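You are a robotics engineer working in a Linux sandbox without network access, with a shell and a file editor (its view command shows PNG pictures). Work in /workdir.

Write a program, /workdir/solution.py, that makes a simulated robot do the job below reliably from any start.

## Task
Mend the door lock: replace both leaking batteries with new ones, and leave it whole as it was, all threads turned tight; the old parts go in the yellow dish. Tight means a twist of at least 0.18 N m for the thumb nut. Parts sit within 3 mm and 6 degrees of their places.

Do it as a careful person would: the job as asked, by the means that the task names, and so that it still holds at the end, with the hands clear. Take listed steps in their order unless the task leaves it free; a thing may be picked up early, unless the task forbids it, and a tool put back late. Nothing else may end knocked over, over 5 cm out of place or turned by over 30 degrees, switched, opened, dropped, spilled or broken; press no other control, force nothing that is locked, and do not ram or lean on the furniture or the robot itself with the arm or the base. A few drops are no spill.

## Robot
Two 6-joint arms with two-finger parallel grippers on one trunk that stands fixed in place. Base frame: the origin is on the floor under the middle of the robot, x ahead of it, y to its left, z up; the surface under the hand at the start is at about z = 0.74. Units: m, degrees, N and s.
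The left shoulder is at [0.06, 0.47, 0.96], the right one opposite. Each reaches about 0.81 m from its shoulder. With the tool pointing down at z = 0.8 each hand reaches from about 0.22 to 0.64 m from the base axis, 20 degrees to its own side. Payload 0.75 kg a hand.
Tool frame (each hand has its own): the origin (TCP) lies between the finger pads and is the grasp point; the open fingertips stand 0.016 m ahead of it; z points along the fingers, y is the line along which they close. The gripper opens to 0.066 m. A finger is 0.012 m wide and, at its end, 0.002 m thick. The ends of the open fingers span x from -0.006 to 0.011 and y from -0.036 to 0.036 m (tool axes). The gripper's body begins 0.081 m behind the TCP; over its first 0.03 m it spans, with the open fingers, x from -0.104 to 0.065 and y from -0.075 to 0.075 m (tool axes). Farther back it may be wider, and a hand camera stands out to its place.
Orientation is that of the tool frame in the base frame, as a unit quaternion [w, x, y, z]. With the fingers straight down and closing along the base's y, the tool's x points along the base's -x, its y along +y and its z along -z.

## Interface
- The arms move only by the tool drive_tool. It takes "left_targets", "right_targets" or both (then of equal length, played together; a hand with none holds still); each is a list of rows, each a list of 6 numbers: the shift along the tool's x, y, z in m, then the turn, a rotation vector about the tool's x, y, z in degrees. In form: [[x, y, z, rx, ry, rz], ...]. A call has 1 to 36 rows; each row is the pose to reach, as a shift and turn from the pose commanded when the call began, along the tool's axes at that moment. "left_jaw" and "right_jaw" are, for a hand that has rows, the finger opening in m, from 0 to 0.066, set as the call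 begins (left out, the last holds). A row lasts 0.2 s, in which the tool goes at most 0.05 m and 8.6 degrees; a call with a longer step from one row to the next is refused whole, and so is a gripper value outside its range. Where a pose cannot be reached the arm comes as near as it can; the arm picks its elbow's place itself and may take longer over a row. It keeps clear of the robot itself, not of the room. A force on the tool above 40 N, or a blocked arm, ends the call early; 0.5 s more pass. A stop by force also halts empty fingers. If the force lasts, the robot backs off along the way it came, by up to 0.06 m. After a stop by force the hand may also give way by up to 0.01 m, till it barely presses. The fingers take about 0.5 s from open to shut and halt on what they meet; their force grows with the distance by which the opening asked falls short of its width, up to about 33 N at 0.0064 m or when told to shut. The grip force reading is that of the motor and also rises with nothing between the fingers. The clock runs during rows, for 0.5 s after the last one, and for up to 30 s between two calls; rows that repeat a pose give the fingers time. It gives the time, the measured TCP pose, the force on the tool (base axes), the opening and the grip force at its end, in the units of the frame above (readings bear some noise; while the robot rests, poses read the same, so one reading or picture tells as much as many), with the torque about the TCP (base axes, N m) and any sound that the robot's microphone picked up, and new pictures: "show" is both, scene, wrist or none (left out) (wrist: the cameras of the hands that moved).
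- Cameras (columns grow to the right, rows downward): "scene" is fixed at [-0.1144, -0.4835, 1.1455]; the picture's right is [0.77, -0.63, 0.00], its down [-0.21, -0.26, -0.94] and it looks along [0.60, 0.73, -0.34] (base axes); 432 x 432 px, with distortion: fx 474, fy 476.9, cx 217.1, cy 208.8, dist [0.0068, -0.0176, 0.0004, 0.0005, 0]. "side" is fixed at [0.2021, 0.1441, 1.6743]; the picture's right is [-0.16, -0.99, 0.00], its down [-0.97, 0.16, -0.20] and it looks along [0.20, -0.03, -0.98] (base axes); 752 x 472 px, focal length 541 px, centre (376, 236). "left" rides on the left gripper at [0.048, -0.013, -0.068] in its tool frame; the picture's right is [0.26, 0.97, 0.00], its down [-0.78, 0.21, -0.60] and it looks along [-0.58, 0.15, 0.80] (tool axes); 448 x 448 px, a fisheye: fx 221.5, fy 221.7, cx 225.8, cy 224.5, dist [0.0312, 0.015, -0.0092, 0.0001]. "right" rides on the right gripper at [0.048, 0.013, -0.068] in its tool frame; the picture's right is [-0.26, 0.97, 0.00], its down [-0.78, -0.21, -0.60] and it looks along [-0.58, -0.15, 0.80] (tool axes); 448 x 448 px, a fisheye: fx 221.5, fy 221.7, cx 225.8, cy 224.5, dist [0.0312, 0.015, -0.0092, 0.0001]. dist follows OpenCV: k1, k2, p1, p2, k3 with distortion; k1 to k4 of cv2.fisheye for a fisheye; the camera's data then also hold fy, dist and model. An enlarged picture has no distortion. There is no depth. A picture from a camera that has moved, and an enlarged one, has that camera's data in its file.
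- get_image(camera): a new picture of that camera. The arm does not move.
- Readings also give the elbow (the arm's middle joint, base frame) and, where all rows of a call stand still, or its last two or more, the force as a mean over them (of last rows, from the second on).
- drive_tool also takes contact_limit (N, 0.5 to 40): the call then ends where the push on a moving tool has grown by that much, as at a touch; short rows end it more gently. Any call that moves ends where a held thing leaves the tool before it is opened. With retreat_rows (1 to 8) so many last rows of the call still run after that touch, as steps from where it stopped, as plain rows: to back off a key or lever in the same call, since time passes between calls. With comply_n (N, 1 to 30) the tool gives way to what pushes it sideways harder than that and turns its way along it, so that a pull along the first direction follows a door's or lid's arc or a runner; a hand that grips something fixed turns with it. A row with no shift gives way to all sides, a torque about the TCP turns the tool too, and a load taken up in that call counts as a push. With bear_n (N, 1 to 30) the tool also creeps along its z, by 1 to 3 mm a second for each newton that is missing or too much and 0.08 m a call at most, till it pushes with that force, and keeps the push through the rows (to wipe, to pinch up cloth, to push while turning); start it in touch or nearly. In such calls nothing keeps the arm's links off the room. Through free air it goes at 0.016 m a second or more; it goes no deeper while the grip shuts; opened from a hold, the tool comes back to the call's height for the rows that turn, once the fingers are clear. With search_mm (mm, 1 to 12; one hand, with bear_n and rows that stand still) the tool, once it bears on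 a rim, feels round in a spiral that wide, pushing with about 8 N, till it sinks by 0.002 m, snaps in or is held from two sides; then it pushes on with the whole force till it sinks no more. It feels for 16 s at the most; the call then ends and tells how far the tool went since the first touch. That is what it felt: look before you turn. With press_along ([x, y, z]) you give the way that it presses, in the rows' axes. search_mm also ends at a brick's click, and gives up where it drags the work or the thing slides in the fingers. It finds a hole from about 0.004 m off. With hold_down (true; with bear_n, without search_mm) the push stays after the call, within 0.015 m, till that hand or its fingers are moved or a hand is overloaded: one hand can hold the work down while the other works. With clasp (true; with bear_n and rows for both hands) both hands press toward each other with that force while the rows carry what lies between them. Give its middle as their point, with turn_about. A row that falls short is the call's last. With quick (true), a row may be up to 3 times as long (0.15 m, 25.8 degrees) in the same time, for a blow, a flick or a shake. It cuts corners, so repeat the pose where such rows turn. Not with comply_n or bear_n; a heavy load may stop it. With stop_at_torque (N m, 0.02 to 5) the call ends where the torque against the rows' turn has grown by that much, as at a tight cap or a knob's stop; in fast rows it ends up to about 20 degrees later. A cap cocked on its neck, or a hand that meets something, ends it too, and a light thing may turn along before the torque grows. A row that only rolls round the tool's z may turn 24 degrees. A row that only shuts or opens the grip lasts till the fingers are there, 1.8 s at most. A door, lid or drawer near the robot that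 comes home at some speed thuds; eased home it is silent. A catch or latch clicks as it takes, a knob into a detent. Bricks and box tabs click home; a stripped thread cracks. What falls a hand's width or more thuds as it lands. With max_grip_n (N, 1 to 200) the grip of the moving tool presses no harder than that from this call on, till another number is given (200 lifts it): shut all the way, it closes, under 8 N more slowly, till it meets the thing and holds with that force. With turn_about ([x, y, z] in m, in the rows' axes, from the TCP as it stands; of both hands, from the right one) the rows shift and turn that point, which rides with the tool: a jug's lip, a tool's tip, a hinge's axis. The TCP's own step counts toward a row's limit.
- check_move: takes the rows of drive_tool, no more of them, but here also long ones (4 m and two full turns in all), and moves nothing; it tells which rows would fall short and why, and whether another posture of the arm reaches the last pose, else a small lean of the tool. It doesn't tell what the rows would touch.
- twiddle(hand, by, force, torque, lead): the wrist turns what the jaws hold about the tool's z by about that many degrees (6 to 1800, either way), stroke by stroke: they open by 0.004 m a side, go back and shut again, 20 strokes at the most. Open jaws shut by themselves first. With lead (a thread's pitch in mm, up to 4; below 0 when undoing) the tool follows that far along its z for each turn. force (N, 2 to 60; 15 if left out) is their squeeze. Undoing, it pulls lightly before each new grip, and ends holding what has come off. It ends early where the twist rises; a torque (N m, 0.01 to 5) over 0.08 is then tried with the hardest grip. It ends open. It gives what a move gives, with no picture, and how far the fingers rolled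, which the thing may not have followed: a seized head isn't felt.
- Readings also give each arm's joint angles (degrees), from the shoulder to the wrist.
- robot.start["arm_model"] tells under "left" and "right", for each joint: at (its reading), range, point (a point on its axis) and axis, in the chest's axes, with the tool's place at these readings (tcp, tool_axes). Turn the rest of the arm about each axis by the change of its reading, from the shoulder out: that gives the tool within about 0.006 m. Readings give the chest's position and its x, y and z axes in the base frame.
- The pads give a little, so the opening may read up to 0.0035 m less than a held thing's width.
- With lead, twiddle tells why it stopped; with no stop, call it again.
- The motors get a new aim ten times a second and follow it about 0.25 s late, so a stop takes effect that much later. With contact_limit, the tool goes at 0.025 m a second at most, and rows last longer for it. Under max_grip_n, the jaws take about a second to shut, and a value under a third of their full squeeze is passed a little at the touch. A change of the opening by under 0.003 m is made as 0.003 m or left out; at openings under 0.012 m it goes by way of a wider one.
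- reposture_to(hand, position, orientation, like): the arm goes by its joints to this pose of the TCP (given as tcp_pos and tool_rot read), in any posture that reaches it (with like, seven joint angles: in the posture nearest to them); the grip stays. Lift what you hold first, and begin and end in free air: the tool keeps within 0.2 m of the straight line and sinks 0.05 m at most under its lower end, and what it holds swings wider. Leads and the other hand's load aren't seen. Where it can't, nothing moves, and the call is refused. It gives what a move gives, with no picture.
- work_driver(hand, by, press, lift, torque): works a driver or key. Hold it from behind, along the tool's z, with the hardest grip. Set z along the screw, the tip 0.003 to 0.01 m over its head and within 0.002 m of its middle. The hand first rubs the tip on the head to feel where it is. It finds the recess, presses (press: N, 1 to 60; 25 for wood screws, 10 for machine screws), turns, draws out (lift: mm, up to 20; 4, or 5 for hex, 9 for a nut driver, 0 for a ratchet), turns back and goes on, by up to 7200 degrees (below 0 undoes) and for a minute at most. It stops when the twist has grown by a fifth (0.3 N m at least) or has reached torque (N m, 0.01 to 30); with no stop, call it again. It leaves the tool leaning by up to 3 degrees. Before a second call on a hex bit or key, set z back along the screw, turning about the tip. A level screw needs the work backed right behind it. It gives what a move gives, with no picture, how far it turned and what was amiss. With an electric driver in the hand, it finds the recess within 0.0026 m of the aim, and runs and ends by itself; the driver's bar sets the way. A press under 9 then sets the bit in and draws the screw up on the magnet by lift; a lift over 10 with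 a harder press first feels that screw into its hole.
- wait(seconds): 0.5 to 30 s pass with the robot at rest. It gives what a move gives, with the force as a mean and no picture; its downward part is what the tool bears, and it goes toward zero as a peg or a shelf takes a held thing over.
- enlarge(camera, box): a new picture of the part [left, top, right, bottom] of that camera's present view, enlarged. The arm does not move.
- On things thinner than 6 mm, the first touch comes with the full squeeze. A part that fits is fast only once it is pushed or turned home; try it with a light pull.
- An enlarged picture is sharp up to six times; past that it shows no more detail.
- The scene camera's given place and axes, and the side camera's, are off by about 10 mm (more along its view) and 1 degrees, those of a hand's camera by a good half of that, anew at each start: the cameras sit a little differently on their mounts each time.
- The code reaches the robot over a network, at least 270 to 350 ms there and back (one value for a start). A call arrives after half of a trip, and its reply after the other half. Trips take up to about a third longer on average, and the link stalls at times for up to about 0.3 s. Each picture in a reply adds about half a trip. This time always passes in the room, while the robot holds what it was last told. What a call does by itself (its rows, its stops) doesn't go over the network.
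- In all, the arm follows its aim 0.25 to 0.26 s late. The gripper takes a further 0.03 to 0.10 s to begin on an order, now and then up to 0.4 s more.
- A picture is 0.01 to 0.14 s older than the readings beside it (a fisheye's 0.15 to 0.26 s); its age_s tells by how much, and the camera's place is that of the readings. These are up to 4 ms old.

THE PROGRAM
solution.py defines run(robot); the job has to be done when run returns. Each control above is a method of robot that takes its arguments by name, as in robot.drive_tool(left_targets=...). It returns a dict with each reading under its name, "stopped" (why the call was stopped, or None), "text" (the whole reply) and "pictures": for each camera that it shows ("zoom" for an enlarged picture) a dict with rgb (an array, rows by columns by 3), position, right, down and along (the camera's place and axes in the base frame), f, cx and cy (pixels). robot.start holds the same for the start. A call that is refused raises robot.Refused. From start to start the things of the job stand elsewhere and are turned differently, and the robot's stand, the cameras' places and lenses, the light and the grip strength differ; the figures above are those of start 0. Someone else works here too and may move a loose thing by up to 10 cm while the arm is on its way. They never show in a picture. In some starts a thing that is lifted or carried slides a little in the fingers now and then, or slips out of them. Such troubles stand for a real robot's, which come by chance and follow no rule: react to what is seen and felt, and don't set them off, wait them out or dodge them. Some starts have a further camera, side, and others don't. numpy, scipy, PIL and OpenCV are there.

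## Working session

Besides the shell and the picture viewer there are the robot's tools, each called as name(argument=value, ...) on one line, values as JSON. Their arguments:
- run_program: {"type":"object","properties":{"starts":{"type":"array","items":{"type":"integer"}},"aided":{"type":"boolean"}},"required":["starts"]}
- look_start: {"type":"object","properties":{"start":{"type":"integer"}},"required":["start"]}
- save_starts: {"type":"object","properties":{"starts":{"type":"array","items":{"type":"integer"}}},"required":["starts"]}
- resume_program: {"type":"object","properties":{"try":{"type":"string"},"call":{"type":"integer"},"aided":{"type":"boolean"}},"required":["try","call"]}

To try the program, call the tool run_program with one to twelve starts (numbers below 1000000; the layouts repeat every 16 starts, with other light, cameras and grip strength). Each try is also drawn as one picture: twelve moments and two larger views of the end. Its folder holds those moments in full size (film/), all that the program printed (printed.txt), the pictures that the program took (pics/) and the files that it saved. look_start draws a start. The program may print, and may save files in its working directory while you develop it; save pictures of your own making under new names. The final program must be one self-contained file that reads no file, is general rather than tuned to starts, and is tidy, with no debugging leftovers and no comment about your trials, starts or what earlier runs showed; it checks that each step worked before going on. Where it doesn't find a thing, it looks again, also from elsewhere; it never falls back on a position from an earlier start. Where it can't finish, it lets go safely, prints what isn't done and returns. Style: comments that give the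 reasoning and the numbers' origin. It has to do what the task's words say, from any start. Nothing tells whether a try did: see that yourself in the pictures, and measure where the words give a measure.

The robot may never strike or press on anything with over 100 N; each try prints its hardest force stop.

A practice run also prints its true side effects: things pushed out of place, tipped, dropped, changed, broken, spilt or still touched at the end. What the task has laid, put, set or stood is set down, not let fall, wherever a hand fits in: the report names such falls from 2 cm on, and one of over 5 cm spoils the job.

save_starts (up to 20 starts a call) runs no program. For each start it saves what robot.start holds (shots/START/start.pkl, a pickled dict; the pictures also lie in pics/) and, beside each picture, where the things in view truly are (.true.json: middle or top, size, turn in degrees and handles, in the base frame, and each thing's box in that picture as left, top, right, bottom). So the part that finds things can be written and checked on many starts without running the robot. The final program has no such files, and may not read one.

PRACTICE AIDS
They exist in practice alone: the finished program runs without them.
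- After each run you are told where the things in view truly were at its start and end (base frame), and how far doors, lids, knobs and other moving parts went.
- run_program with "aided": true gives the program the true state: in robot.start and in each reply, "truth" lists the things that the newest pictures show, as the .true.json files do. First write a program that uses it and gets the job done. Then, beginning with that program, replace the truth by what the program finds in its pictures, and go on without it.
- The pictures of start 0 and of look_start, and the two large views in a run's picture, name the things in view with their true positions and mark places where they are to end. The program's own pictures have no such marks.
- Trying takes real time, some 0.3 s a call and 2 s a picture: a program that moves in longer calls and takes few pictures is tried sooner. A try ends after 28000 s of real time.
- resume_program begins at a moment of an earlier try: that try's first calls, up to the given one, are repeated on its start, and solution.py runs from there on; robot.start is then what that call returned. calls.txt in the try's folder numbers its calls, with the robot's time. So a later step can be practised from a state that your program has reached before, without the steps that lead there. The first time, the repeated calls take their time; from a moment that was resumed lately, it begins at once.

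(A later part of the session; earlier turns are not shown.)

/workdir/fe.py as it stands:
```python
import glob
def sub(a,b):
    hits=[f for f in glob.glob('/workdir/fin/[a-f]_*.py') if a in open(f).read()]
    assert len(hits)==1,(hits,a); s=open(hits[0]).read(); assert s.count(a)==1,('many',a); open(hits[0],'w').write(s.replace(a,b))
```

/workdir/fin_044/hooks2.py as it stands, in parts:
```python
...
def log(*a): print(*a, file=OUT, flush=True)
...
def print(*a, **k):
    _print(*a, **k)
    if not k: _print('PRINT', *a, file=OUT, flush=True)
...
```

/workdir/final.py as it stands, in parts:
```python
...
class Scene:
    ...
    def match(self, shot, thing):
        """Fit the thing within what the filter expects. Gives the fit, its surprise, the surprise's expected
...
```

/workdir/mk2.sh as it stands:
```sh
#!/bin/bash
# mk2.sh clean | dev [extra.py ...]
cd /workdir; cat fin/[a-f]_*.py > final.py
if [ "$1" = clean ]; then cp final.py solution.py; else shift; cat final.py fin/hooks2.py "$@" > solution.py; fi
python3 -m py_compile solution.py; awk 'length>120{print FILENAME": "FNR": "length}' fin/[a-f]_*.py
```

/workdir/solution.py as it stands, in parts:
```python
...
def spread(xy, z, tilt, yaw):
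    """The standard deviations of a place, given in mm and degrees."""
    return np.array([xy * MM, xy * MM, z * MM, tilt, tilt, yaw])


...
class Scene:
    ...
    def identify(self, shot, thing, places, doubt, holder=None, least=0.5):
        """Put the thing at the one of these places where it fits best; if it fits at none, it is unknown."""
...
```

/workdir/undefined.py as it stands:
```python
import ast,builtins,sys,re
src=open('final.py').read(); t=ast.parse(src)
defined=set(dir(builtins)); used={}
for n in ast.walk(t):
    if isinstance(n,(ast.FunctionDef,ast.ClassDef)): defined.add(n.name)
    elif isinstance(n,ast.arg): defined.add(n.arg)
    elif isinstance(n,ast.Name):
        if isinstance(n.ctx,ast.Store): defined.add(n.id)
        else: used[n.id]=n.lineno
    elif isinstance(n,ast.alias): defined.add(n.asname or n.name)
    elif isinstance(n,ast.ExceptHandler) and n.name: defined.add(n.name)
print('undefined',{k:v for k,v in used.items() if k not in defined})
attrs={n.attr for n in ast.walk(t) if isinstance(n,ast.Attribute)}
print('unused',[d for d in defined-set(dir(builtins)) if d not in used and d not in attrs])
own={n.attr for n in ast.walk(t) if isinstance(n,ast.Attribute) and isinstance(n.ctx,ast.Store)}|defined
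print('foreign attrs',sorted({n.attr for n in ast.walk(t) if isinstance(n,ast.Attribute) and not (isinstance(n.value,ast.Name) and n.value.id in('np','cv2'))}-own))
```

```bash
cd /workdir; sed -n 78,320p fin/f_job.py
```

```text
        return self.picture(arm, enlarged)

    def taken(self, shot, thing, point):
        """Whether what shows there is the thing's twin. No two of them come within 14 mm, middle to middle. One
        picture tells distance poorly, so a twin anywhere along the line of sight counts too."""
        sight = unit(point - shot.camera[:3, 3])
        twins = np.array([other.centre - point for other in self.things
                          if other is not thing and other.kind.half == thing.kind.half]).reshape(-1, 3)
        return ((norm(twins, axis=1) < 0.014) | (norm(np.cross(twins, sight), axis=1) < CELL_RADIUS)).any()

    def candidates(self, shots, thing, least, floor):
        """Where the thing's colours show, but not in the leaflet's drawings, nor at the lock's height beside it."""
        drawings = Shape()
        if self.leaflet.known and thing is not self.leaflet:
            drawings.add(LEAFLET.shape, self.leaflet.place)
        for place in colour_search(shots, thing.kind, floor, least):
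            point = place[:3, 3]
            drawn = drawings.hides(point[None], shots[-1].camera[:3, 3], -0.01)[0]
            if not drawn and not self.taken(shots[-1], thing, point) and (floor <= TRAY_Z or self.over_lock(point)):
                yield place

    def confirm(self, shot, thing, place):
        """Check a candidate by its edges. Colours give a place to about a centimetre, and a part that has fallen may
        lie askew on something. The leaflet is only to be kept clear of, so its colour is enough."""
        if thing is self.leaflet:
            self.put(thing, place, spread(10, 1, 0.1, 2))
            return True
        if thing is self.lock:  # its two nuts do not tell which end is which
            return self.identify(shot, thing, [place, place @ spin(180)], spread(8, 0.7, 0.1, 3))
        if thing not in self.seats:
            return self.identify(shot, thing, [place], spread(10, 0.7, 0.1, 3 if thing is self.tray else 5))
        raised = place[2, 3] - thing.kind.half[2] > DISH_Z
        found = self.identify(shot, thing, [place], spread(8, 12 if raised else 4, 8, 12), least=0.6)
        if found and self.taken(shot, thing, thing.centre):
            thing.place = None
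        return thing.known

    def survey(self):
        """Calibrate both cameras and look over the bench. Seeing the same things from several postures also gives
        the joint offsets. What is not found is searched for again before the first part is touched."""
        for arm in self.arms:
            arm.wake()
            if not self.find_mount(arm):
                self.stow(arm)  # for another background
                raise Setback("the %s hand's camera does not show its fingers" % arm.side)
        for part in (*self.nuts, self.cover, self.strap, *self.old):
            self.seat(part)
        # The least score of each thing's colours: small things blur more, and so score less.
        wanted = [(self.tray, 0.75), (self.leaflet, 0.6), (self.lock, 0.55), (self.dish, 0.7),
                  (self.rest, 0.75), (self.tub, 0.7), (self.new[0], 0.45), (self.new[1], 0.45)]
        shots = []
        for outlook in OUTLOOKS:
            shots.append(self.outlook(*outlook))
            for thing, least in wanted:
                if not thing.known or thing is self.leaflet:  # each picture may show more of the leaflet's ends
                    self.discover(shots, thing, least)
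                else:
                    self.measure(shots[-1], thing)
        self.missing = [thing for thing in (self.tray, self.lock, self.dish, *self.new) if not thing.known]

    def discover(self, shots, thing, least):
        """Tray and leaflet are too large for one picture; any other thing has to lie wholly in the last one."""
        shot, large = shots[-1], thing in (self.tray, self.leaflet)
        floor = BENCH_Z if large or thing is self.tub else TRAY_Z
        for place in self.candidates(shots if large else [shot], thing, least, floor):
            in_view = large or shot.colours(block(thing.kind.half[0] * (X + Y), place[:3, 3]))[1].all()
            if in_view and self.confirm(shot, thing, place):
                return

    def outlooks_over(self, thing):
        """Outlooks on a thing's last place: from above, then lower from either side."""
        arm = self.nearest_arm(thing)
        out = arm.outward(thing.centre)
        points = [thing.centre * [1, 1, 0] - back * out + aside * np.cross(Z, out) + height * Z
                  for back, aside, height in ((0.06, 0, 0.97), (0.03, 0.07, 0.92), (0.03, -0.07, 0.92))]
        return [(self.arms.index(arm), point, 15) for point in points
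                if arm.reaches(arm.lean(point, 15) @ shift(*point) @ DOWN)]

    def find(self, thing):
        """Look for a thing that has been moved or dropped: round its last place, then over the whole bench."""
        last, near = (thing.world, self.outlooks_over(thing)) if thing.known else (None, [])
        thing.place = thing.holder = None
        for i, outlook in enumerate(near + OUTLOOKS):
            shot = self.outlook(*outlook)
            if (i < len(near) and self.found_on_seat(shot.arm, thing, last) or self.found_by_colour(shot, thing, last)
                    or i < len(near) and self.found_by_outline(shot, thing, last)):
                if thing in (self.cover, self.strap) and last is not None and thing.world[:3, 0] @ last[:3, 0] < 0:
                    thing.place = thing.place @ spin(180)  # both ends look alike, so the smaller turn is the likelier
                return
        raise Trouble("the %s is nowhere to be seen" % thing.kind.name)

    def found_on_seat(self, arm, thing, last):
        """A part that was lost over its seat has most likely stayed there, perhaps some millimetres high."""
        if thing not in self.seats or not self.lock.known or self.off_seat(thing, last)[0] > 0.01:
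            return False
        shot = self.picture(arm, self.lock.extent(0.015))
        self.track(shot, self.lock, DRIFTS)
        return self.identify(shot, thing, [self.seats[thing]], spread(0.5, 3, 1, 1), self.lock, 0.6)

    def found_by_colour(self, shot, thing, last):
        """A part may lie in the tray, on the plate or on the cover; the floor nearest to its last height is searched
        first. Faint candidates too get a close look."""
        floors = [TRAY_Z] + ([PLATE_Z, PLATE_Z + COVER_TOP] if thing in self.seats else [])
        height = TRAY_Z if last is None else last[2, 3] - thing.kind.half[2]
        for floor in sorted(floors, key=lambda z: abs(z - height)):
            for place in self.candidates([shot], thing, 0.3, floor):
                around = apply(place, block(np.array(thing.kind.half) + 0.03))
                if self.confirm(self.picture(shot.arm, around) if thing in self.seats else shot, thing, place):
                    return True
        return False

    def found_by_outline(self, shot, thing, last):
        """The bare lock and the black cover have little colour. Their outlines are tried at the last place, and then
        on a grid that, with the doubt round each point, covers the 10 cm by which someone may move a thing."""
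        if thing not in (self.lock, self.cover):
            return False
        lying = shift(*last[:2, 3], TRAY_Z + thing.kind.half[2]) @ spin(heading(last[:2, 0]))
        around = [shift(*step) @ lying for step in block((0.09, 0.09, 0), step=0.031)]
        doubt = spread(12, 0.7, 0.1, 10) if thing is self.lock else spread(12, 8, 6, 10)
        return (self.identify(shot, thing, [lying], doubt, least=0.75)
                or self.identify(shot, thing, around, doubt, least=0.6))

    def look_at_lock(self, arm):
        """The lock lies loose and creeps as it is worked on, so it is measured before every touch."""
        shot = self.picture(arm, self.lock.extent(0.015))
        self.see(shot, self.lock)
        return shot

    def look_at_stud(self, arm, nut):
        """Under the cover little of the lock shows but its stud, and seen small, a highlight on the shank passes for
        the tip 4 mm away. So the stud is sought afresh in a picture of its own."""
        self.loosen(self.lock, spread(2, 0, 0, 0))
        self.see(self.picture(arm, apply(self.lock.place @ self.seats[nut], block((0.028, 0.028, 0)))), self.lock)

    # Taking off ------------------------------------------------------------------------------------------------------

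    def fetch(self, thing, detour):
        """Bring the open fingers round a thing and give the grip. A loose thing is seen twice on the way down, first
        with its neighbours, whose known places correct the arm's offsets in this posture."""
        mounted = thing.holder is self.lock
        for back in ((HOVER,) if mounted else (0.08, HOVER)):
            grip = self.choose_grip(thing, detour)
            arm = grip.arm
            self.stow(self.other(arm))
            hover = self.grip_pose(thing.kind, thing.world, grip)[0] @ shift(z=-back)
            self.travel(arm, hover, OPEN if thing is self.cover else 0.05)
            if mounted:
                shot = self.look_at_lock(arm)
            else:
                shot = self.picture(arm, thing.extent(0.06 if back > HOVER else 0.02))
            for neighbour in (self.tray, self.rest, self.dish):
                if neighbour.known and back > HOVER:
                    self.track(shot, neighbour, DRIFTS[:2], 0.6)
            if not self.track(shot, thing, DRIFTS * (0.3 if mounted else 1)):
                self.missing.append(thing)
                self.fail_grip(thing, grip, "there is no sign of the %s")
        if mounted and thing.kind in CELLS:
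            self.seat(thing)  # the fingers have to go between the clips, also if the cell lies askew in them
        self.reach_for(thing, grip)
        return grip

    def regrip(self, nut, grip, wrist, along_pad=0.0):
        """Let go of a nut on its stud, roll the wrist back to this angle, see how high the nut is, and take it again.
        The hand is centred anew each time, as off the axis a stroke would drag the lock round."""
        arm = grip.arm
        arm.jaws(opening_round(2 * NUT_RADIUS))
        arm.roll(wrist)
        shot = self.picture(arm, self.lock.extent(0.015))
        found = self.track(shot, self.lock, DRIFTS)
        self.loosen(nut, spread(0, 0.5, 0, 0))
        if not (found and self.track(shot, nut, 0.3 * DRIFTS)):
            self.missing += [self.lock, nut]
            raise Setback("the thumb nut is not to be seen on its stud")
        upright = turn_onto(arm.tool[:3, 2], -Z) @ arm.tool[:3, :3]
        arm.settle(pose(upright, self.grip_pose(NUT, nut.world, grip)[0][:3, 3]) @ shift(-along_pad), 0.8 * MM)
        self.shut_on(nut, grip)

    @staticmethod
    def turn(arm, wrist, **options):
        """Turn a gripped nut; a growing wrist angle undoes it. Tells whether it went all the way."""
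        free = arm.roll(wrist, **options)
        if arm.width < NUT_RADIUS:
            raise Setback("the fingers have come off the thumb nut")
        return free

    def unscrew(self, nut, grip):
        """As many strokes as the thread needs and about one to spare, on which the nut only rides on its stud. A tight
        nut is broken loose slowly. After that, a twist of 0.2 N m means that it has jammed, and is not forced."""
        arm = grip.arm
        for _ in range(max(2, int((THREAD - self.height(nut)) / RISE + 1.6))):
            self.regrip(nut, grip, -STROKE)
            if self.height(nut) < 0.5 * MM:
                self.turn(arm, 24 - STROKE, rate=3)
            self.turn(arm, STROKE, stop_at_torque=0.2)
            nut.place = shift(z=np.clip(THREAD - self.height(nut), 0, RISE)) @ nut.place

    def unclip(self, cell):
        """Pulled straight up, a clipped cell would lift the lock. So it is rocked under a pull of some 12 N, with one
        end holding the lock down while the other comes up, until the clips pop. The hand leans toward its shoulder."""
        arm, body, obstacles = cell.holder, level(cell.world), self.obstacles(cell)
        way, start = -np.sign(body[:3, 0] @ arm.outward(cell.centre)), arm.tool
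        for degrees, lift in ((8, 5), (20, 9), (10, 9), (0, 9), (20, 10), (0, 10)):
            T = shift(z=lift * MM) @ body @ pose(rot([0, way * degrees, 0])) @ inv(body) @ start
            if self.crowding(arm, obstacles, T, arm.width) < np.inf:
                self.check(arm, arm.move(T, 0.002, free=False))
                if "pop" in arm.reply["text"]:
                    return

    def comes_free(self, part):
        """Whether the part comes up and the lock stays behind. The cover hides the lock, but it only lies on it."""
        arm = part.holder
        if not self.lifts(arm):
            return False
        if part is self.cover:
            return True
        self.go(arm, shift(z=0.008) @ arm.tool, 0.003)
        lock, moved = self.probe(self.picture(arm, self.lock.extent(0.015)), self.lock, spread(2, 2, 0.2, 1))
        return not lock.count or lock.share > 0.45 and moved[2] < 5 * MM

    def prefer_worker(self, arm, held):
        return 3 * (arm is not self.worker)

    def take_off(self, part):
        grip = self.fetch(part, self.prefer_worker)
        if part.kind is NUT:
            self.unscrew(part, grip)
        else:
            self.shut_on(part, grip)
        self.hold(part, grip)
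        self.draw_off(part, clipped=part.kind in CELLS)

    def draw_off(self, part, clipped=False):
        """Take the part in the fingers straight up off the lock, until it is clear of the studs."""
        arm = part.holder
        height, start = self.height(part), arm.tool
        if clipped:
            self.unclip(part)
        if not self.comes_free(part):
            self.go(arm, start, 0.003)
            self.seat(part, height)
            raise Setback("the %s has not come off" % part.kind.name)
        self.go(arm, shift(z=0.05 if part is self.cover else 0.04) @ start, 0.005)
```

```bash
cd /workdir; grep -n "cover" runs/046_start77/log.txt | head -120; grep -n "crisp" fin/*.py
```

```text
51:   thing cover [321.22 147.37 779.37] -96 tilt 0.1
173:STEP 2 take off the cover
176:   see #138 l cover      share 1.04 n 192 chi 1 moved [-0.  -0.4 -0.6] [-0.1 -0.  -0. ]
181:   see #145 l cover      share 1.05 n 204 chi 2 moved [ 0.1 -0.2 -1. ] [ 0.2 -0.3  0.2]
182:      probe cover  1.05 [ 0.1 -0.2 -1. ] [ 0.2 -0.3  0.2] obj 301
183:   see #145 l cover      share 1.05 n 204 chi 2 moved [ 0.1 -0.2 -1. ] [ 0.2 -0.3  0.2]
185:   see #147 l cover      share 1.05 n 204 chi 0 moved [-0.1  0.  -0.1] [-0.3 -0.1  0.1]
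186:      probe cover  1.05 [-0.1  0.  -0.1] [-0.3 -0.1  0.1] obj 6
188:   see #152 l cover      share 0.95 n 204 chi 0 moved [-0.   0.2 -0.2] [ 0.2  0.2 -0.1]
358:STEP 10 put on the cover
363:   see #305 l cover      share 0.99 n 204 chi 4 moved [-1.7 -0.6  0.4] [-0.  -0.  -0.1]
365:   see #307 l cover      share 0.96 n 204 chi 1 moved [-0.   0.1  0.3] [0.1 0.1 0.1]
371:PRINT Trying again, as the cover slipped out of the fingers.
372:   spots cover [[410.0, 183.0, 779.0, 91], [371.0, 214.0, 779.0, 172]]
373:   see #317 l cover      share 0.63 n 204 chi 17 moved [ 16.3 -15.7   7.4] [-15.9 -18.2   3. ]
374:   FOUND cover [358.31 231.05 786.66] None
377:   see #319 l cover      share 0.38 n 204 chi 15 moved [-2.3 -6.4  2.5] [-1.5 -0.8 -0.1]
378:   see #319 l cover      share 0.40 n 204 chi 3 moved [-1.8 -1.4  1.7] [ 1.3 -1.8 -4.9]
379:   see #319 l cover      share 0.67 n 165 chi 19 moved [27.9 32.5 -2.9] [-6.1  1.9 10. ]
381:   see #321 l cover      share 0.44 n 162 chi 9 moved [-0.4  2.  -1.5] [ 0.4 -0.2 -0.3]
382:   see #321 l cover      share 0.51 n 169 chi 10 moved [ 7.   4.2 -0.3] [ 0.2 -1.4 -4. ]
385:PRINT Trying again, as the fingers did not close on the cover.
388:   see #329 l cover      share 0.38 n 176 chi 4 moved [ 0.4 -1.   0.5] [ 0.2 -0.3 -0.4]
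389:   see #329 l cover      share 0.37 n 176 chi 0 moved [ 0.1 -1.4  0.5] [ 0.3 -0.3 -1.3]
390:   see #329 l cover      share 0.48 n 183 chi 2 moved [ 12.4 -12.4   6.3] [-0.2  0.2  0.1]
391:PRINT Trying again, as there is no sign of the cover.
392:   spots cover [[426.0, 133.0, 779.0, 97]]
393:   spots cover [[437.0, 141.0, 763.0, 118], [441.0, 90.0, 763.0, 124]]
394:   see #332 l cover      share 1.02 n 204 chi 14 moved [-6.4 15.4 11.6] [ -2.1  -2.4 -22.7]
395:   FOUND cover [425.95 130.69 771.82] None
400:   see #334 l cover      share 0.98 n 204 chi 13 moved [ 5.8  2.9 -6.1] [-0.4 -1.3 -0.9]
402:   see #336 l cover      share 1.06 n 204 chi 18 moved [ 1.6 -0.2 -1.2] [-0.3 -0.9 -0.2]
407:   see #345 l cover      share 1.09 n 204 chi 4 moved [ 1.6 -0.1 -1. ] [-0.5 -1.4 -0.1]
408:      probe cover  1.09 [ 1.6 -0.1 -1. ] [-0.5 -1.4 -0.1] obj 2850
409:   see #345 l cover      share 1.09 n 204 chi 4 moved [ 1.6 -0.1 -1. ] [-0.5 -1.4 -0.1]
410:   see #347 l cover      share 1.02 n 204 chi 0 moved [-0.  -0.  -0.1] [-0.2 -0.2  0. ]
411:      probe cover  1.02 [-0.  -0.  -0.1] [-0.2 -0.2  0. ] obj 5
415:   see #351 l cover      share 1.08 n 204 chi 1 moved [ 0.  -0.1  0. ] [-0.3 -0.2 -0. ]
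416:      probe cover  1.08 [ 0.  -0.1  0. ] [-0.3 -0.2 -0. ] obj 9
422:   see #361 l cover      share 1.00 n 193 chi 1 moved [-0.5 -0.4  0.8] [-0.7  0.9  0.4]
423:      probe cover seated 1.00 [-0.5 -0.4  0.8] [-0.7  0.9  0.4] obj 66
577:   thing cover [317.18 145.64 778.67] -99 tilt 0.7
fin/c_things.py:121:# crisp: the part of its edges that stands out at best
fin/c_things.py:122:Kind = namedtuple("Kind", "name shape half yaws face patches bite crisp", defaults=(None,) * 5 + (1.0,))
fin/d_scene.py:129:        found = found._replace(share=found.share / thing.kind.crisp)
```

```bash
cd /workdir; sed -n 115,186p fin/c_things.py; python3 - <<'E'
import glob,re,numpy as np
from collections import defaultdict
S=defaultdict(list)
for f in sorted(glob.glob('runs/04[3456]_*/log.txt')):
    for l in open(f):
        m=re.match(r'\s+see #(\d+) (\w) (.+?)\s+share ([\d.]+) n (\d+)',l)
        if m: S[m[3]].append((float(m[4]),f.split('/')[1],int(m[1]),int(m[5])))
for k,v in S.items():
    a=np.array([x[0] for x in v]); print(k,len(a),np.percentile(a,[0,1,2,5,25,50,100]).round(2))
for k in ('cover',):
    print(k,[x for x in sorted(S[k]) if x[0]<0.9])
E
```

```text
# half: the half sizes, the last one being the origin's height when the thing lies on a floor
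# yaws: the range of headings that look different from above
# face, patches: the height over the origin, and the rectangles, of the colours that it is found by
# bite: how far below its middle the fingertips go in a grip
# crisp: the part of its edges that stands out at best
Kind = namedtuple("Kind", "name shape half yaws face patches bite crisp", defaults=(None,) * 5 + (1.0,))
Patch = namedtuple("Patch", "colour x y half_x half_y")

LOCK = Kind("lock", lock_shape(), (0.07, 0.034, PLATE_Z - TRAY_Z), (0, 180), 0.048,
            [Patch("yellow", x, 0, 0.011, 0.011) for x in (-STUD_X, STUD_X)])
NUT = Kind("thumb nut", nut_shape(), (NUT_RADIUS, NUT_RADIUS, 0.007), (0, 1), 0.003,
           [Patch("yellow", 0, 0, 0.012, 0.012)], 5 * MM)
COVER = Kind("cover", cover_shape(), (0.066, 0.029, 0.017), (0, 180), 0.005,
             [Patch("dark", 0, 0, 0.068, 0.031)], 2 * MM, 0.75)
STRAP = Kind("strap", strap_shape(), (0.058, 0.008, 4.5 * MM), (0, 180), 0.002,
             [Patch("orange", 0, 0, 0.058, 0.008)], 3.3 * MM)
FRESH = Kind("fresh cell", cell_shape(BLUE), (0.017, CELL_RADIUS, CELL_RADIUS), (0, 360), 0,
             [Patch("blue", -0.004, 0, 0.012, 0.008), Patch("red", 0.011, 0, 0.003, 0.007)], 6 * MM)
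LEAKING = Kind("leaking cell", cell_shape(ANY), FRESH.half, (0, 360), 0,
               [Patch("brown", -0.004, 0, 0.012, 0.008), Patch("red", 0.011, 0, 0.003, 0.007)], 6 * MM)
REST = Kind("cell rest", rest_shape(), (0.04, 0.024, 7.5 * MM), (0, 180), -0.002, [Patch("white", 0, 0, 0.04, 0.024)])
LEAFLET = Kind("leaflet", leaflet_shape(), (0.21, 0, 0), (-120, -60), 0, [Patch("white", 0, 0.01, 0.23, 0.01)])
CELLS = FRESH, LEAKING


def basin_kind(name, half, wall, tone, colour, face):
    return Kind(name, Shape().basin(half, wall, tone), half, (0, 180), face, [Patch(colour, 0, 0, *half[:2])])


DISH = basin_kind("yellow dish", (0.06, 0.045, 0.0125), 3 * MM, WARM, "yellow", 0.005)
TRAY = basin_kind("tray", (0.29, 0.15, 0.007), 6 * MM, GREY, "not green", 0.007)
TUB = basin_kind("green tub", (0.06, 0.04, 0.01), 3 * MM, -LIGHT, "deep green", 0.005)


def hull(kind):
    """Points on the outside of a loose part."""
    turns = range(0, 360, 30)
    if kind in CELLS:
        return np.vstack([block((0.016, 0, 0), CELL_RADIUS * Z, 0.012) @ rot([a, 0, 0]).T for a in turns])
    if kind is NUT:
        return np.vstack([block((0, 0, kind.half[2]), NUT_RADIUS * X) @ rot([0, 0, a]).T for a in turns])
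    return block(kind.half, step=0.012)


# ---------------------------------------------------------------------------------------------------------------------
# Finding things by their colours
# ---------------------------------------------------------------------------------------------------------------------

BENCH_LOW, BENCH_HIGH = np.array([0.17, -0.46]), np.array([0.72, 0.60])  # all of the bench that the arms reach


def colour_mask(rgb, seen, colour):
    """Hues go by ratios of the channels, so the light's strength drops out, with limits wide enough for a colour
    cast. White and dark go by the brightness of the pale green bench in the same picture."""
    r, g, b = np.moveaxis(rgb + 5.0, -1, 0)
    light = r + g + b
    green = (g * g > 1.16 * r * b) & (r < 1.15 * g)
    bench = np.median(light[green & seen]) if (green & seen).any() else light.max()
    grey = ~green & (b > 0.6 * r) & (b < 1.4 * r)
    return {"blue": (b > 1.6 * r) & (b > 1.2 * g),
            "red": (r > 1.65 * g) & (b > 0.65 * g),
            "orange": (r > 1.55 * g) & (b < 0.65 * g),
            "yellow": (r > 1.1 * g) & (r < 1.6 * g) & (b < 0.55 * g),
            "brown": (r > 1.1 * g) & (r < 1.65 * g) & (b > 0.42 * g) & (b < 0.85 * g),
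            "deep green": (g > 1.25 * r) & (g > 1.25 * b),
            "not green": ~green,
            "white": grey & (light > bench),
            "dark": grey & (light < 0.47 * bench)}[colour]


fingers 192 [0.77 0.79 0.82 0.87 0.93 0.96 1.  ]
tray 433 [0.4  0.47 0.51 0.56 0.7  0.79 0.98]
yellow dish 313 [0.   0.41 0.62 0.73 0.84 0.91 0.99]
fresh cell 1025 [0.   0.57 0.64 0.7  0.82 0.87 0.98]
lock 2016 [0.32 0.7  0.71 0.75 0.88 0.93 1.  ]
cell rest 261 [0.   0.01 0.4  0.89 0.95 0.99 1.  ]
green tub 31 [0.36 0.48 0.6  0.78 0.86 0.94 0.98]
thumb nut 1782 [0.   0.75 0.81 0.85 0.91 0.95 1.  ]
cover 429 [0.37 0.45 0.66 0.86 1.   1.08 1.26]
strap 373 [0.   0.79 0.82 0.84 0.9  0.92 0.99]
leaking cell 463 [0.55 0.56 0.58 0.61 0.68 0.75 0.87]
cover [(0.37, '046_start77', 329, 176), (0.38, '046_start77', 319, 204), (0.38, '046_start77', 329, 176), (0.4, '046_start77', 319, 204), (0.44, '046_start77', 321, 162), (0.48, '046_start77', 329, 183), (0.51, '046_start77', 321, 169), (0.63, '046_start77', 317, 204), (0.66, '044_start44', 346, 185), (0.66, '044_start44', 346, 185), (0.67, '046_start77', 319, 165), (0.71, '044_start44', 348, 172), (0.71, '044_start44', 348, 172), (0.75, '045_start72', 141, 193), (0.79, '046_start80', 380, 204), (0.83, '044_start59', 335, 204), (0.83, '045_start75', 367, 204), (0.83, '045_start75', 367, 204), (0.84, '046_start82', 396, 201), (0.84, '046_start82', 396, 201), (0.85, '045_start75', 156, 204), (0.85, '045_start75', 359, 204), (0.87, '045_start72', 380, 189), (0.87, '046_start79', 150, 191), (0.88, '044_start44', 355, 172), (0.88, '044_start44', 355, 172), (0.88, '046_start80', 155, 192), (0.89, '045_start75', 385, 192), (0.89, '046_start79', 361, 191), (0.89, '046_start80', 382, 204)]
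```

```bash
cd /workdir; grep -B3 "FOUND cover" runs/0[34]*/log.txt | grep -v "^--" | cut -c1-190 | tail -70; grep -B2 "FOUND lock" runs/0[34]*/log.txt | cut -c1-190 | tail -30
```

```text
runs/046_start77/log.txt-PRINT Trying again, as the cover slipped out of the fingers.
runs/046_start77/log.txt-   spots cover [[410.0, 183.0, 779.0, 91], [371.0, 214.0, 779.0, 172]]
runs/046_start77/log.txt-   see #317 l cover      share 0.63 n 204 chi 17 moved [ 16.3 -15.7   7.4] [-15.9 -18.2   3. ]
runs/046_start77/log.txt:   FOUND cover [358.31 231.05 786.66] None
runs/046_start77/log.txt-   spots cover [[426.0, 133.0, 779.0, 97]]
runs/046_start77/log.txt-   spots cover [[437.0, 141.0, 763.0, 118], [441.0, 90.0, 763.0, 124]]
runs/046_start77/log.txt-   see #332 l cover      share 1.02 n 204 chi 14 moved [-6.4 15.4 11.6] [ -2.1  -2.4 -22.7]
runs/046_start77/log.txt:   FOUND cover [425.95 130.69 771.82] None
```

```bash
cd /workdir; cat fin/e_hands.py
```

```text
# ---------------------------------------------------------------------------------------------------------------------
# Taking, carrying and setting down
# ---------------------------------------------------------------------------------------------------------------------

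# A grip from above is turned about the vertical from closing across the thing, pitched about the closing line, and
# slanted about the thing's long axis. The last two reach into corners and to the far side. It may also be aside from
# the middle, along the pads, by a part of the thing's half size: that frees a cell which has rolled against something.
Grip = namedtuple("Grip", "arm turn pitch slant aside", defaults=(0, 0, 0, 0))
Spot = namedtuple("Spot", "point yaw lean")

HOVER = 0.045                # from this far back the camera sees a thing between the fingers, which still clear it
WIDE, NARROW = 0.011, 0.003  # how much wider than a thing the fingers go down round it, and for the last millimetres

# How a load may slide between two looks: along the pads and round the closing line, hardly across them.
SLIDE = np.array([1.2 * MM, 0.15 * MM, 1.0 * MM, 0.4, 3.0, 0.4])
# How a thing may move on its floor between two looks: left alone, nudged, or pushed.
DRIFTS = np.array([spread(0.4, 0.05, 0.03, 0.3), spread(4, 0.3, 0.2, 4), spread(12, 0.5, 0.3, 10)])


def grip_width(kind, grip):
    return 2 * kind.half[0 if grip.turn % 180 else 1]


def opening_round(width, spare=WIDE):
    return min(OPEN, width + spare)


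class Hands(Scene):
    """Moves among the known things. Grips and spots are chosen by cost, where 1 is about as bad as 10 degrees of
    lean, or as a millimetre too little room at the fingertips."""

    def __init__(self, robot):
        super().__init__(robot)
        self.lock, self.tray, self.dish = Thing(LOCK), Thing(TRAY), Thing(DISH)
        self.failed_grips = []

    def load(self, arm):
        return next((thing for thing in self.things if thing.holder is arm), None)

    def other(self, arm):
        return self.arms[arm is self.arms[0]]

    def obstacles(self, but=None):
        shape = Shape().add(STAND)
        for thing in self.things:
            if thing is not but and not isinstance(thing.holder, Arm):
                shape.add(thing.kind.shape, thing.world, False)
        return Obstacles(shape)

    def floor(self, point):
        for basin, height in ((self.dish, DISH_Z), (self.tray, TRAY_Z)):
            if basin.covers(point):
                return height
        return BENCH_Z

    @staticmethod
    def crowding(arm, obstacles, T, opening):
        """The cost of working at T. The fingertips want 3 mm of room; the body, which a few degrees of tilt move
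        farther, 12 mm; and the joints 6 degrees to their limits."""
        body = apply(T, BODY)
        body = min(obstacles.clearance(body).min(), body[:, 2].min() - TRAY_Z) / MM
        leeway = arm.leeway(T) if body > 2 else 0
        if leeway < 2 or not arm.reaches(T @ shift(z=-HOVER)):
            return np.inf
        tips = obstacles.clearance(apply(T, finger_points(opening))).min() / MM
        return max(0, 3 - tips) + 6 * (tips < 0.3) + 0.4 * max(0, 12 - body) + max(0, 6 - leeway)

    def travel(self, arm, T, jaw=None):
        """Go to T, rising over all that is in the way. A load is carried low, so that it has not far to fall."""
        load, obstacles = self.load(arm), self.obstacles()
        jaw, margin = (None, 0.012) if load else (jaw, 0.025)
        points = np.vstack([finger_points(max(arm.width, jaw or 0))[::3], BODY])
        if load:
            points = np.vstack([points, apply(load.place, hull(load.kind))])

        def lift_at(q):
            here = apply(arm.tool_at(q), points)
            for lift in np.arange(0, 0.12, 0.005):
                if min(obstacles.clearance(here + lift * Z).min(), here[:, 2].min() + lift - TRAY_Z) >= margin:
                    return lift
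            return 0.12

        path = [arm.q] + arm.line(T, 0.025)
        lifts = maximum_filter1d([0.0] + [lift_at(q) for q in path[1:-1]] + [0.0], 3)  # rise early and sink late
        raised = [arm.chain.solve(shift(z=lift) @ arm.chain.forward(q)[0], q) for q, lift in zip(path, lifts)]
        self.check(arm, arm.follow([q for q in raised if q is not None] + path[-1:], jaw))

    def stow(self, arm):
        """Bring a hand high up before its own shoulder, out of the other's way."""
        T = shift(0.30, arm.shoulder[1], 1.0) @ DOWN
        if norm(arm.tool[:3, 3] - T[:3, 3]) > 0.03:
            self.travel(arm, T)

    def lose(self, thing):
        self.put(thing, thing.world, spread(20, 20, 20, 20))
        self.missing.append(thing)

    def check(self, arm, arrived=True):
        """Make sure that the arm has arrived and still has its load; the thinnest part is 16 mm wide."""
        load = self.load(arm)
        if load and (arm.width < 6 * MM or "left the tool" in (arm.reply["stopped"] or "")):
            self.lose(load)
            raise Setback("the %s slipped out of the fingers" % load.kind.name)
        if not arrived:
            raise Setback("the %s arm was %s" % (arm.side, arm.reply["stopped"]))

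    def go(self, arm, T, step=0.01):
        self.check(arm, arm.move(T, step))

    def lifts(self, arm):
        """Whether the load comes up. The soft arm gives 2.5 N for each mm that it is held back, so 14 mm pull with
        35 N at most. Friction alone may swallow such a lift, hence three tries."""
        start = arm.tool
        for _ in range(3):
            self.go(arm, shift(z=0.014) @ start, 0.003)
            if arm.tool[2, 3] - start[2, 3] > 7 * MM:
                return True
        return False

    def see(self, shot, thing):
        if not self.track(shot, thing, DRIFTS * (0.3 if thing.holder else 1)):
            self.missing.append(thing)
            raise Setback("the %s is not where it was" % thing.kind.name)

    def see_load(self, arm):
        """Measure how the load sits in the fingers. Tells whether it was seen."""
        load = self.load(arm)
        self.check(arm)
        shot = self.picture(arm, load.extent(0.012))
        # Along the line of sight a fit is weak and errs the same way each time, so looks taken in one after another
        # would walk the load off its place. It is left where it is unless the picture objects by three deviations.
        found, surprise = self.probe(shot, load, SLIDE)
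        if found.share > 0.7 and surprise @ found.information @ surprise < 9:
            return True
        seen = self.track(shot, load, (SLIDE, 4 * SLIDE), 0.55)
        if load.kind in CELLS:
            load.place = level(load.place, -Z)
        return seen

    def grip_pose(self, kind, place, grip, spare=WIDE):
        """The tool's pose for a grip, and by how much the floor keeps its fingers from the full bite. A thing is
        taken on the middle of the pads; a nut on the tool's axis, which it is turned about."""
        centre, body = place[:3, 3], level(place) if kind in CELLS else place
        closing = body[:3, :3] @ rot([grip.slant, 0, 0]) @ rot([0, 0, grip.turn]) @ Y
        down = unit(closing[2] * closing - Z)
        T = pose(np.c_[np.cross(closing, down), closing, down], centre)
        T = T @ shift(grip.aside * kind.half[1 if grip.turn % 180 else 0]) @ pose(rot([0, grip.pitch, 0]))
        T = T @ shift(0 if kind is NUT else -PAD, 0, kind.bite - TIP)
        tips = apply(T, finger_points(opening_round(grip_width(kind, grip), spare)))
        floor = min(self.floor(centre), centre[2] - kind.half[2]) - 0.7 * MM  # the tips may brush it
        short = max(0, floor - tips[:, 2].min()) / -T[2, 2]
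        return T @ shift(z=-short), short

    def choose_grip(self, thing, detour):
        """The best grip of either arm. detour(arm, held) is what it costs later to hold the thing so in that hand."""
        kind, obstacles, mounted = thing.kind, self.obstacles(thing), thing.holder is self.lock
        loose_cell = kind in CELLS and not mounted
        turns = range(0, 360, 30) if kind is NUT else (0, 90, 180, 270) if loose_cell else (0, 180)
        pitches = [0] if mounted else range(-45, 46, 5)
        slants = [0] if mounted or kind is NUT else range(-40, 41, 5) if loose_cell else range(-15, 16, 5)
        asides = (0, -0.45, 0.45) if loose_cell else [0]

        def possible(grip):
            """A cell taken by its ends cannot be slanted. An upright hand reaches 0.62 m, and lean adds to it."""
            reach = 0.62 + 0.0035 * np.hypot(grip.pitch, grip.slant)
            return not (grip.slant and grip.turn % 180) and grip.arm.distance(thing.centre) < reach

        def cost(grip):
            """Plain grips come first, and one that has failed makes way for another. A slant does not matter to a
            round cell, but it tips a part with flat sides."""
            awkward = abs(grip.slant) / 12 + 2 * (grip.turn % 180 > 0) if loose_cell else abs(grip.slant) / 2
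            failures = self.failed_grips.count((thing, grip.arm, grip.turn % 180))
            return abs(grip.pitch) / 10 + awkward + 2 * (grip.aside != 0) + 3 * failures

        def surcharge(grip):
            T, short = self.grip_pose(kind, thing.world, grip)[0], self.grip_pose(kind, thing.world, grip, NARROW)[1]
            if short > kind.bite - 1.2 * MM:  # the tips have to get past the middle, or a round thing squirts out
                return np.inf
            crowding = self.crowding(grip.arm, obstacles, T, opening_round(grip_width(kind, grip)))
            if crowding == np.inf:
                return crowding
            wrist = abs(grip.arm.joints_for(T)[5])
            return crowding + 0.8 * short / MM + wrist / 400 + detour(grip.arm, inv(T) @ thing.world)

        grips = filter(possible, map(Grip._make, product(self.arms, turns, pitches, slants, asides)))
        best = cheapest([(cost(grip), grip) for grip in grips], surcharge)
        if best is None:
            raise Trouble("the %s lies where no hand can take it" % kind.name)
        return best

    def fail_grip(self, thing, grip, words):
        self.failed_grips.append((thing, grip.arm, grip.turn % 180))
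        raise Setback(words % thing.kind.name)

    def reach_for(self, thing, grip):
        """From the hover, line up just over the thing and bring the open fingers down round it."""
        arm, width = grip.arm, grip_width(thing.kind, grip)
        T, deeper = (self.grip_pose(thing.kind, thing.world, grip, spare)[0] for spare in (WIDE, NARROW))
        arm.move(T @ shift(z=-0.02), 0.012, jaw=opening_round(width))
        arm.settle(T @ shift(z=-0.02), 0.7 * MM)
        if not arm.lower(T):
            self.fail_grip(thing, grip, "the fingers did not get round the %s")
        if T[2, 3] - deeper[2, 3] > 1 * MM:
            # The lower finger of a slanted hand meets the floor early; nearly shut, it lets the hand go deeper.
            arm.jaws(opening_round(width, NARROW))
            arm.lower(deeper)
        elif thing.holder is self.lock and thing.kind in CELLS:
            # A clipped cell cannot come to the fingers: off centre they would drag the lock, too deep meet the clips.
            arm.settle(T, 0.6 * MM)

    def shut_on(self, thing, grip):
        """Shut with the full force. The pads give, so the opening reads about a millimetre under the width."""
        grip.arm.jaws(0)
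        if abs(grip.arm.width + 1 * MM - grip_width(thing.kind, grip)) > 3.5 * MM:
            self.fail_grip(thing, grip, "the fingers did not close on the %s")

    def hold(self, thing, grip):
        """Make the thing the hand's load. The pads have centred it and turned it square to themselves."""
        held = inv(grip.arm.tool) @ thing.world
        axis = held[:3, 2 if thing.kind is NUT else 0]
        square = axis * ([0, 1, 0] if thing.kind in CELLS and grip.turn % 180 else [1, 0, 1])
        held = pose(turn_onto(axis, square) @ held[:3, :3], held[:3, 3] * [1, 0, 1])
        self.put(thing, held if thing.kind is NUT else level(held, -Z), SLIDE / 2, grip.arm)

    def withdraw(self, arm):
        """Open just enough to be clear, and go back along the fingers."""
        arm.jaws(opening_round(arm.width + 1 * MM))
        self.go(arm, arm.tool @ shift(z=-HOVER), 0.012)

    def resting_pose(self, arm, spot):
        """The tool's pose at which the load, or a finger that sticks out under it, touches the floor at the spot."""
        thing = self.load(arm)
        T = arm.lean(spot.point, spot.lean) @ shift(*spot.point) @ spin(spot.yaw) @ inv(thing.place)
        lowest = apply(T, np.vstack([apply(thing.place, hull(thing.kind)), finger_points(arm.width)]))[:, 2].min()
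        return shift(z=self.floor(spot.point) - lowest) @ T

    def choose_spot(self, arm, points, costs, yaws, leans, room, taker=None, limit=np.inf):
        """The best spot for the arm's load among floor points with these costs, or None. The load needs this much
        room all round and likes twice as much; a taker is the arm that has to be able to pick it up there."""
        thing, obstacles = self.load(arm), self.obstacles()
        kind, now = thing.kind, heading(thing.world[:2, 0])
        outline = np.unique((hull(kind) * [1, 1, 0]).round(3), axis=0)
        outline = np.vstack([outline + 4 * MM * Z, outline + 0.058 * Z])  # on the floor, and level with the door lever
        usable = (obstacles.clearance(points + 4 * MM * Z) > room + kind.half[1]) & (arm.distance(points) < 0.7)

        def surcharge(spot):
            place = shift(*spot.point) @ spin(spot.yaw)
            free = obstacles.clearance(apply(place, outline)).min()
            if free < room:
                return np.inf
            cost = self.crowding(arm, obstacles, self.resting_pose(arm, spot), opening_round(arm.width))
            if taker and cost < np.inf:
                grips = [self.grip_pose(kind, shift(z=kind.half[2]) @ place, Grip(taker, turn))[0] for turn in (0, 180)]
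                opening = opening_round(2 * kind.half[1] + 6 * MM)  # a cell may roll a few millimetres
                cost += min(4, *(self.crowding(taker, obstacles, T, opening) for T in grips))
            return cost + 0.1 * max(0, 2 * room - free) / MM

        options = [(cost + abs(wrap(yaw - now)) / 180 + lean / 10, Spot(point, yaw, lean))
                   for point, cost in zip(points[usable], costs[usable]) for yaw in yaws for lean in leans]
        return cheapest(options, surcharge, limit)

    def set_down(self, arm, spot, basin=None):
        """Set the load down on the floor, let go and see where it has come to lie."""
        thing = self.load(arm)
        self.travel(arm, shift(z=0.035 if basin else 0.02) @ self.resting_pose(arm, spot))  # the dish is 21 mm deep
        self.see_load(arm)
        if basin:
            before = basin.place
            self.see(self.picture(arm, basin.extent(0.01)), basin)
            spot = spot._replace(point=apply(basin.place @ inv(before), spot.point))
        T = self.resting_pose(arm, spot)
        self.go(arm, shift(z=0.012) @ T)
        arm.lower(shift(z=-0.5 * MM) @ T)
        self.check(arm)
        lying = shift(*thing.centre[:2], self.floor(spot.point) + thing.kind.half[2])
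        self.put(thing, lying @ spin(heading(thing.world[:2, 0])), spread(2, 1, 0.5, 4))
        self.failed_grips.clear()  # they failed where it lay before
        self.withdraw(arm)
        self.see(self.picture(arm, thing.extent(0.025)), thing)
```

```bash
cd /workdir; cat runs/0[34]*/printed.txt | grep -E "Trying again|Stopped" | sed 's/Not done.*//' | sort | uniq -c | sort -rn; grep -l "nut slipped" runs/0*/printed.txt; sed -n 1,114p fin/c_things.py
```

```text
      9 Trying again, as the right hand's camera does not show its fingers.
      9 Trying again, as the fingers did not close on the leaking cell.
      7 Trying again, as the thumb nut did not go in.
      6 Trying again, as there is no sign of the fresh cell.
      5 Trying again, as there is no sign of the thumb nut.
      5 Trying again, as the thumb nut slipped out of the fingers.
      4 Trying again, as the fresh cell did not go in.
      3 Trying again, as the fingers did not get round the fresh cell.
      3 Stopped, as one step has failed eight times. 
      2 Trying again, as the leaking cell has not come off.
      2 Trying again, as the fresh cell has slid in the fingers.
      2 Trying again, as the fingers did not get round the strap.
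      2 Trying again, as the fingers did not close on the strap.
      1 Trying again, as there is no sign of the cover.
      1 Trying again, as the thumb nut has slid in the fingers.
      1 Trying again, as the thumb nut has not come off.
      1 Trying again, as the fingers did not close on the fresh cell.
      1 Trying again, as the fingers did not close on the cover.
      1 Trying again, as the cover slipped out of the fingers.
      1 Trying again, as a fresh cell is not where it was put.
      1 Stopped, as the fresh cell is nowhere to be seen. 
      1 Stopped, as the fresh cell cannot be taken square. 
runs/023_start1/printed.txt
runs/028_start23/printed.txt
runs/036_start48/printed.txt
runs/044_start69/printed.txt
runs/045_start58/printed.txt
runs/045_start61/printed.txt
runs/045_start73/printed.txt
# ---------------------------------------------------------------------------------------------------------------------
# The hand and the things of the job
# ---------------------------------------------------------------------------------------------------------------------

OPEN = 0.066    # the fingers' widest opening
TIP = 0.016     # the fingertips stand this far ahead of the TCP
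PAD = 3.2 * MM  # the middle of a finger's pad along the tool's x; at the tip it spans from -1.7 to 8 mm

# The bench's top, the floors of the tray on it and of the dish in the tray, and the top of the lock's plate.
BENCH_Z, TRAY_Z, DISH_Z, PLATE_Z = 0.74, 0.746, 0.75, 0.762

# The lock's frame lies on its plate under the middle of the cover, with x along the plate away from the door lever
# and y toward the plus marks. The two studs rise from pillars, and the two cells lie along y between them.
STUD_X, BAY_X = 0.05, 0.019
PILLAR_TOP, STUD_TOP, COVER_TOP, CELL_SEAT = 0.021, 0.043, 0.034, 0.011
PLATE_CENTRE, PLATE_HALF = np.array([-0.057, 0, -0.008]), np.array([0.135, 0.034, 0.008])
CELL_RADIUS, NUT_RADIUS = 8.22 * MM, 12.6 * MM


def fingers(width):
    """Both fingers in the tool frame. For each mm back from its tip a finger grows by 0.32 mm toward -x and 0.2 mm
    toward +x, while its inner face runs outward by 0.084 mm and its outer face by 0.437 mm."""
    shape = Shape()
    for s in (-1, 1):
        front, back = np.array([7.95 * MM, s * width / 2, TIP]), np.array([-1.7 * MM, s * width / 2, TIP])
        outer = front + s * 1.9 * MM * Y
        shape.line(front, back, s * Y, -LIGHT, step=0.6 * MM)
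        shape.line(back, back + 0.016 * np.array([-0.32, s * 0.084, -1]), X + s * Y, -LIGHT, step=1 * MM)
        shape.line(outer, outer + 0.022 * np.array([0.2, s * 0.437, -1]), -X - s * Y, -LIGHT, step=1 * MM)
        shape.wedge((front, Z), (front, [0, -s, -0.084]), (back, [-1, 0, 0.32]), (outer, [1, 0, 0.2]),
                    (outer, [0, s, 0.437]), (-0.08 * Z, -Z))
    return shape


def finger_points(width):
    """Points on the same wedges, to test for room. From 30 mm above the tips on, where the fingers are no plain
    wedges and the hand's tilt counts for more, they stand ever farther out."""
    d, u, v, s = np.meshgrid(np.r_[0:30:2.5, 30:71:8] * MM, np.linspace(0, 1, 5), (0, 0.5, 1), (-1, 1))
    spare = 0.25 * (d - 0.03).clip(0)
    points = np.stack([-1.7 * MM - 0.32 * d - spare + u * (9.65 * MM + 0.52 * d + 2 * spare),
                       s * (width / 2 + v * (1.9 * MM + 0.437 * d + spare)), TIP - d], -1)
    return points[(u % 1 == 0) | (v % 1 == 0)]


# The undersides of the gripper's body and of its camera in the tool frame.
BODY = np.vstack([block((0.0845, 0.075, 0), (-0.0195, 0, -0.081), 0.018),
                  block((0.017, 0.03, 0), (0.048, 0, -0.06), 0.018)])
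# The robot's own stand reaches to x = 0.17 and z = 0.83, and the robot cuts short any move to within 12 mm of it.
STAND = Shape().box((0, 0, 0), (0.182, 0.8, 0.842))


def lock_shape():
    """The lock without its loose parts. The plate's edge has a 2 mm chamfer; its line runs along the middle of it."""
    shape = Shape().frame(-0.057 * X - 1.1 * MM * Z, 0.136, 0.035, 0.013, LIGHT, 0.7, step=3 * MM, slack=1 * MM)
    shape.box(PLATE_CENTRE, PLATE_HALF)
    shape.post(-0.15, 0, 0, 0.048, 0.014).box((-0.15, 0.048, 0.042), (0.011, 0.056, 0.006))  # the door lever
    for s in (-1, 1):
        plus = np.array([s * 32.5, 20.5, 0]) * MM  # the red mark beside a bay
        for along in (X, -X, Y, -Y):
            for across in (np.cross(along, Z), np.cross(Z, along)):
                shape.line(plus + (1.6 * along + across) * MM, plus + (4.5 * along + across) * MM, -across, RED)
        shape.post(s * STUD_X, 0, 0, PILLAR_TOP, 5.9 * MM, -LIGHT)
        shape.post(s * STUD_X, 0, PILLAR_TOP, STUD_TOP - 1.5 * MM, 2.5 * MM, ANY)
        shape.ring((s * STUD_X, 0, STUD_TOP), 1.45 * MM, weight=0.2)  # the stud's flat tip, which is faint
        shape.box((s * BAY_X, 0, 1.2 * MM), (6.4 * MM, 0.017, 1.2 * MM), -LIGHT)  # the bay's bed
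        for end in (-1, 1):
            shape.box((s * BAY_X, end * 0.0192, 0.009), (0.006, 0.002, 0.009))  # its contacts
            for side in (-1, 1):
                clip = s * BAY_X + side * 10.4 * MM, end * 0.012, 6.5 * MM
                shape.box(clip, (1.3 * MM, 2.8 * MM, 6.5 * MM), -LIGHT)
    return shape


def cell_shape(sleeve):
    """A cell along x, with the red band of its plus end toward +x. A stained sleeve (ANY) may be as warm in colour
    as the band, so there the outline runs the whole length and the band's border is an edge of its own."""
    stained, band, end = not sleeve.any(), 7.4 * MM, 14.6 * MM
    upright = Shape().post(0, 0, -16.2 * MM, end if stained else band, CELL_RADIUS, sleeve, 2)
    upright.post(0, 0, band, end, CELL_RADIUS, RED, 2)
    if stained:
        upright.ring(band * Z, CELL_RADIUS, RED, 2).rows[-1][:, INWARD] = Z
    return Shape().add(upright, pose(rot([0, 90, 0])))


def nut_shape():
    """The top's rim, with slack for its flutes, and the hole."""
    shape = Shape().post(0, 0, -7 * MM, 6.3 * MM, NUT_RADIUS)
    return shape.ring(6.4 * MM * Z, NUT_RADIUS, WARM, 1.5, 0.35 * MM).ring(6.6 * MM * Z, 3 * MM, -WARM, 1, 0.25 * MM)


def cover_shape():
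    """Black on a dark tray shows its outline poorly, so the two holes weigh more."""
    shape = Shape().frame(0.017 * Z, 0.066, 0.029, 1.5 * MM).box((0, 0, 0), (0.066, 0.029, 0.017))
    for s in (1, -1):
        shape.ring((s * STUD_X, 0, 0.017), 3.5 * MM, -LIGHT, 3.5)
    return shape


def strap_shape():
    shape = Shape().box((0, 0, 0), (0.058, 0.008, 4.5 * MM), ORANGE)
    for s in (1, -1):
        shape.ring((s * STUD_X, 0, 4.5 * MM), 3.6 * MM, -LIGHT, 0.5)
    return shape


def rest_shape():
    """The white rest that fresh cells may lie on: a foot, and a block round its cradles."""
    shape = Shape().box(-4.5 * MM * Z, (0.04, 0.024, 3 * MM), LIGHT)
    return shape.box(3 * MM * Z, (0.033, 0.015, 4.5 * MM))


def leaflet_shape():
    """The leaflet leans back from its foot along x at the far side of the tray; all behind it is kept out of."""
    return Shape().wedge((0 * Z, [0, -1, 0.73]), (0.22 * X, X), (-0.22 * X, -X), (0.2 * Y, Y), (0 * Z, -Z))
```

```bash
cd /workdir; cp -r fin fin_046; python3 - <<'E'
from fe import sub
sub('''    def confirm(self, shot, thing, place):
''','''    def convincing(self, thing):
        """The share of its edges that a thing has to show when it is found anew. The cover is asked for more, as the
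        open lock's dark holder can lend a false one two thirds of them."""
        return 0.75 if thing is self.cover else 0.6

    def confirm(self, shot, thing, place):
''')
sub('''spread(8, 12 if raised else 4, 8, 12), least=0.6)''','''spread(8, 12 if raised else 4, 8, 12), least=self.convincing(thing))''')
sub('''        found = self.identify(shot, thing, [place], spread(8, 12 if raised else 4, 8, 12), least=self.convincing(thing))
''','''        doubt = spread(8, 12 if raised else 4, 8, 12)
        found = self.identify(shot, thing, [place], doubt, least=self.convincing(thing))
''')
sub('''self.identify(shot, thing, around, doubt, least=0.6))''','''self.identify(shot, thing, around, doubt, least=self.convincing(thing)))''')
E
./mk2.sh clean; python3 undefined.py; diff -r fin fin_046; grep -nE "open\(|pickle|truth|imwrite|log\(|os\.|import " solution.py; wc -l solution.py
```

```text
undefined {}
unused ['_', 'run']
foreign attrs ['LinAlgError', 'Refused', '_make', '_replace', 'append', 'argmax', 'as_matrix', 'as_rotvec', 'astype', 'bite', 'cholesky', 'copy', 'crisp', 'default_rng', 'drive_tool', 'enlarge', 'entry', 'extend', 'from_matrix', 'from_quat', 'from_rotvec', 'get', 'get_image', 'index', 'items', 'join', 'lstsq', 'mean', 'patches', 'permutation', 'pitch', 'pop', 'press', 'ravel', 'reduceat', 'reposture_to', 'reshape', 'tolist', 'wait']
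diff -r fin/f_job.py fin_046/f_job.py
99,103d98
<     def convincing(self, thing):
<         """The share of its edges that a thing has to show when it is found anew. The cover is asked for more, as the
<         open lock's dark holder can lend a false one two thirds of them."""
<         return 0.75 if thing is self.cover else 0.6
< 
115,116c110
<         doubt = spread(8, 12 if raised else 4, 8, 12)
<         found = self.identify(shot, thing, [place], doubt, least=self.convincing(thing))
---
>         found = self.identify(shot, thing, [place], spread(8, 12 if raised else 4, 8, 12), least=0.6)
204c198
<                 or self.identify(shot, thing, around, doubt, least=self.convincing(thing)))
---
>                 or self.identify(shot, thing, around, doubt, least=0.6))
15:from collections import Counter, namedtuple
16:from contextlib import suppress
17:from functools import partial
18:from itertools import product
19:from operator import itemgetter
21:import cv2
22:import numpy as np
23:from scipy.linalg import block_diag
24:from scipy.ndimage import gaussian_filter1d, maximum_filter1d
25:from scipy.spatial.transform import Rotation
2072 solution.py
```

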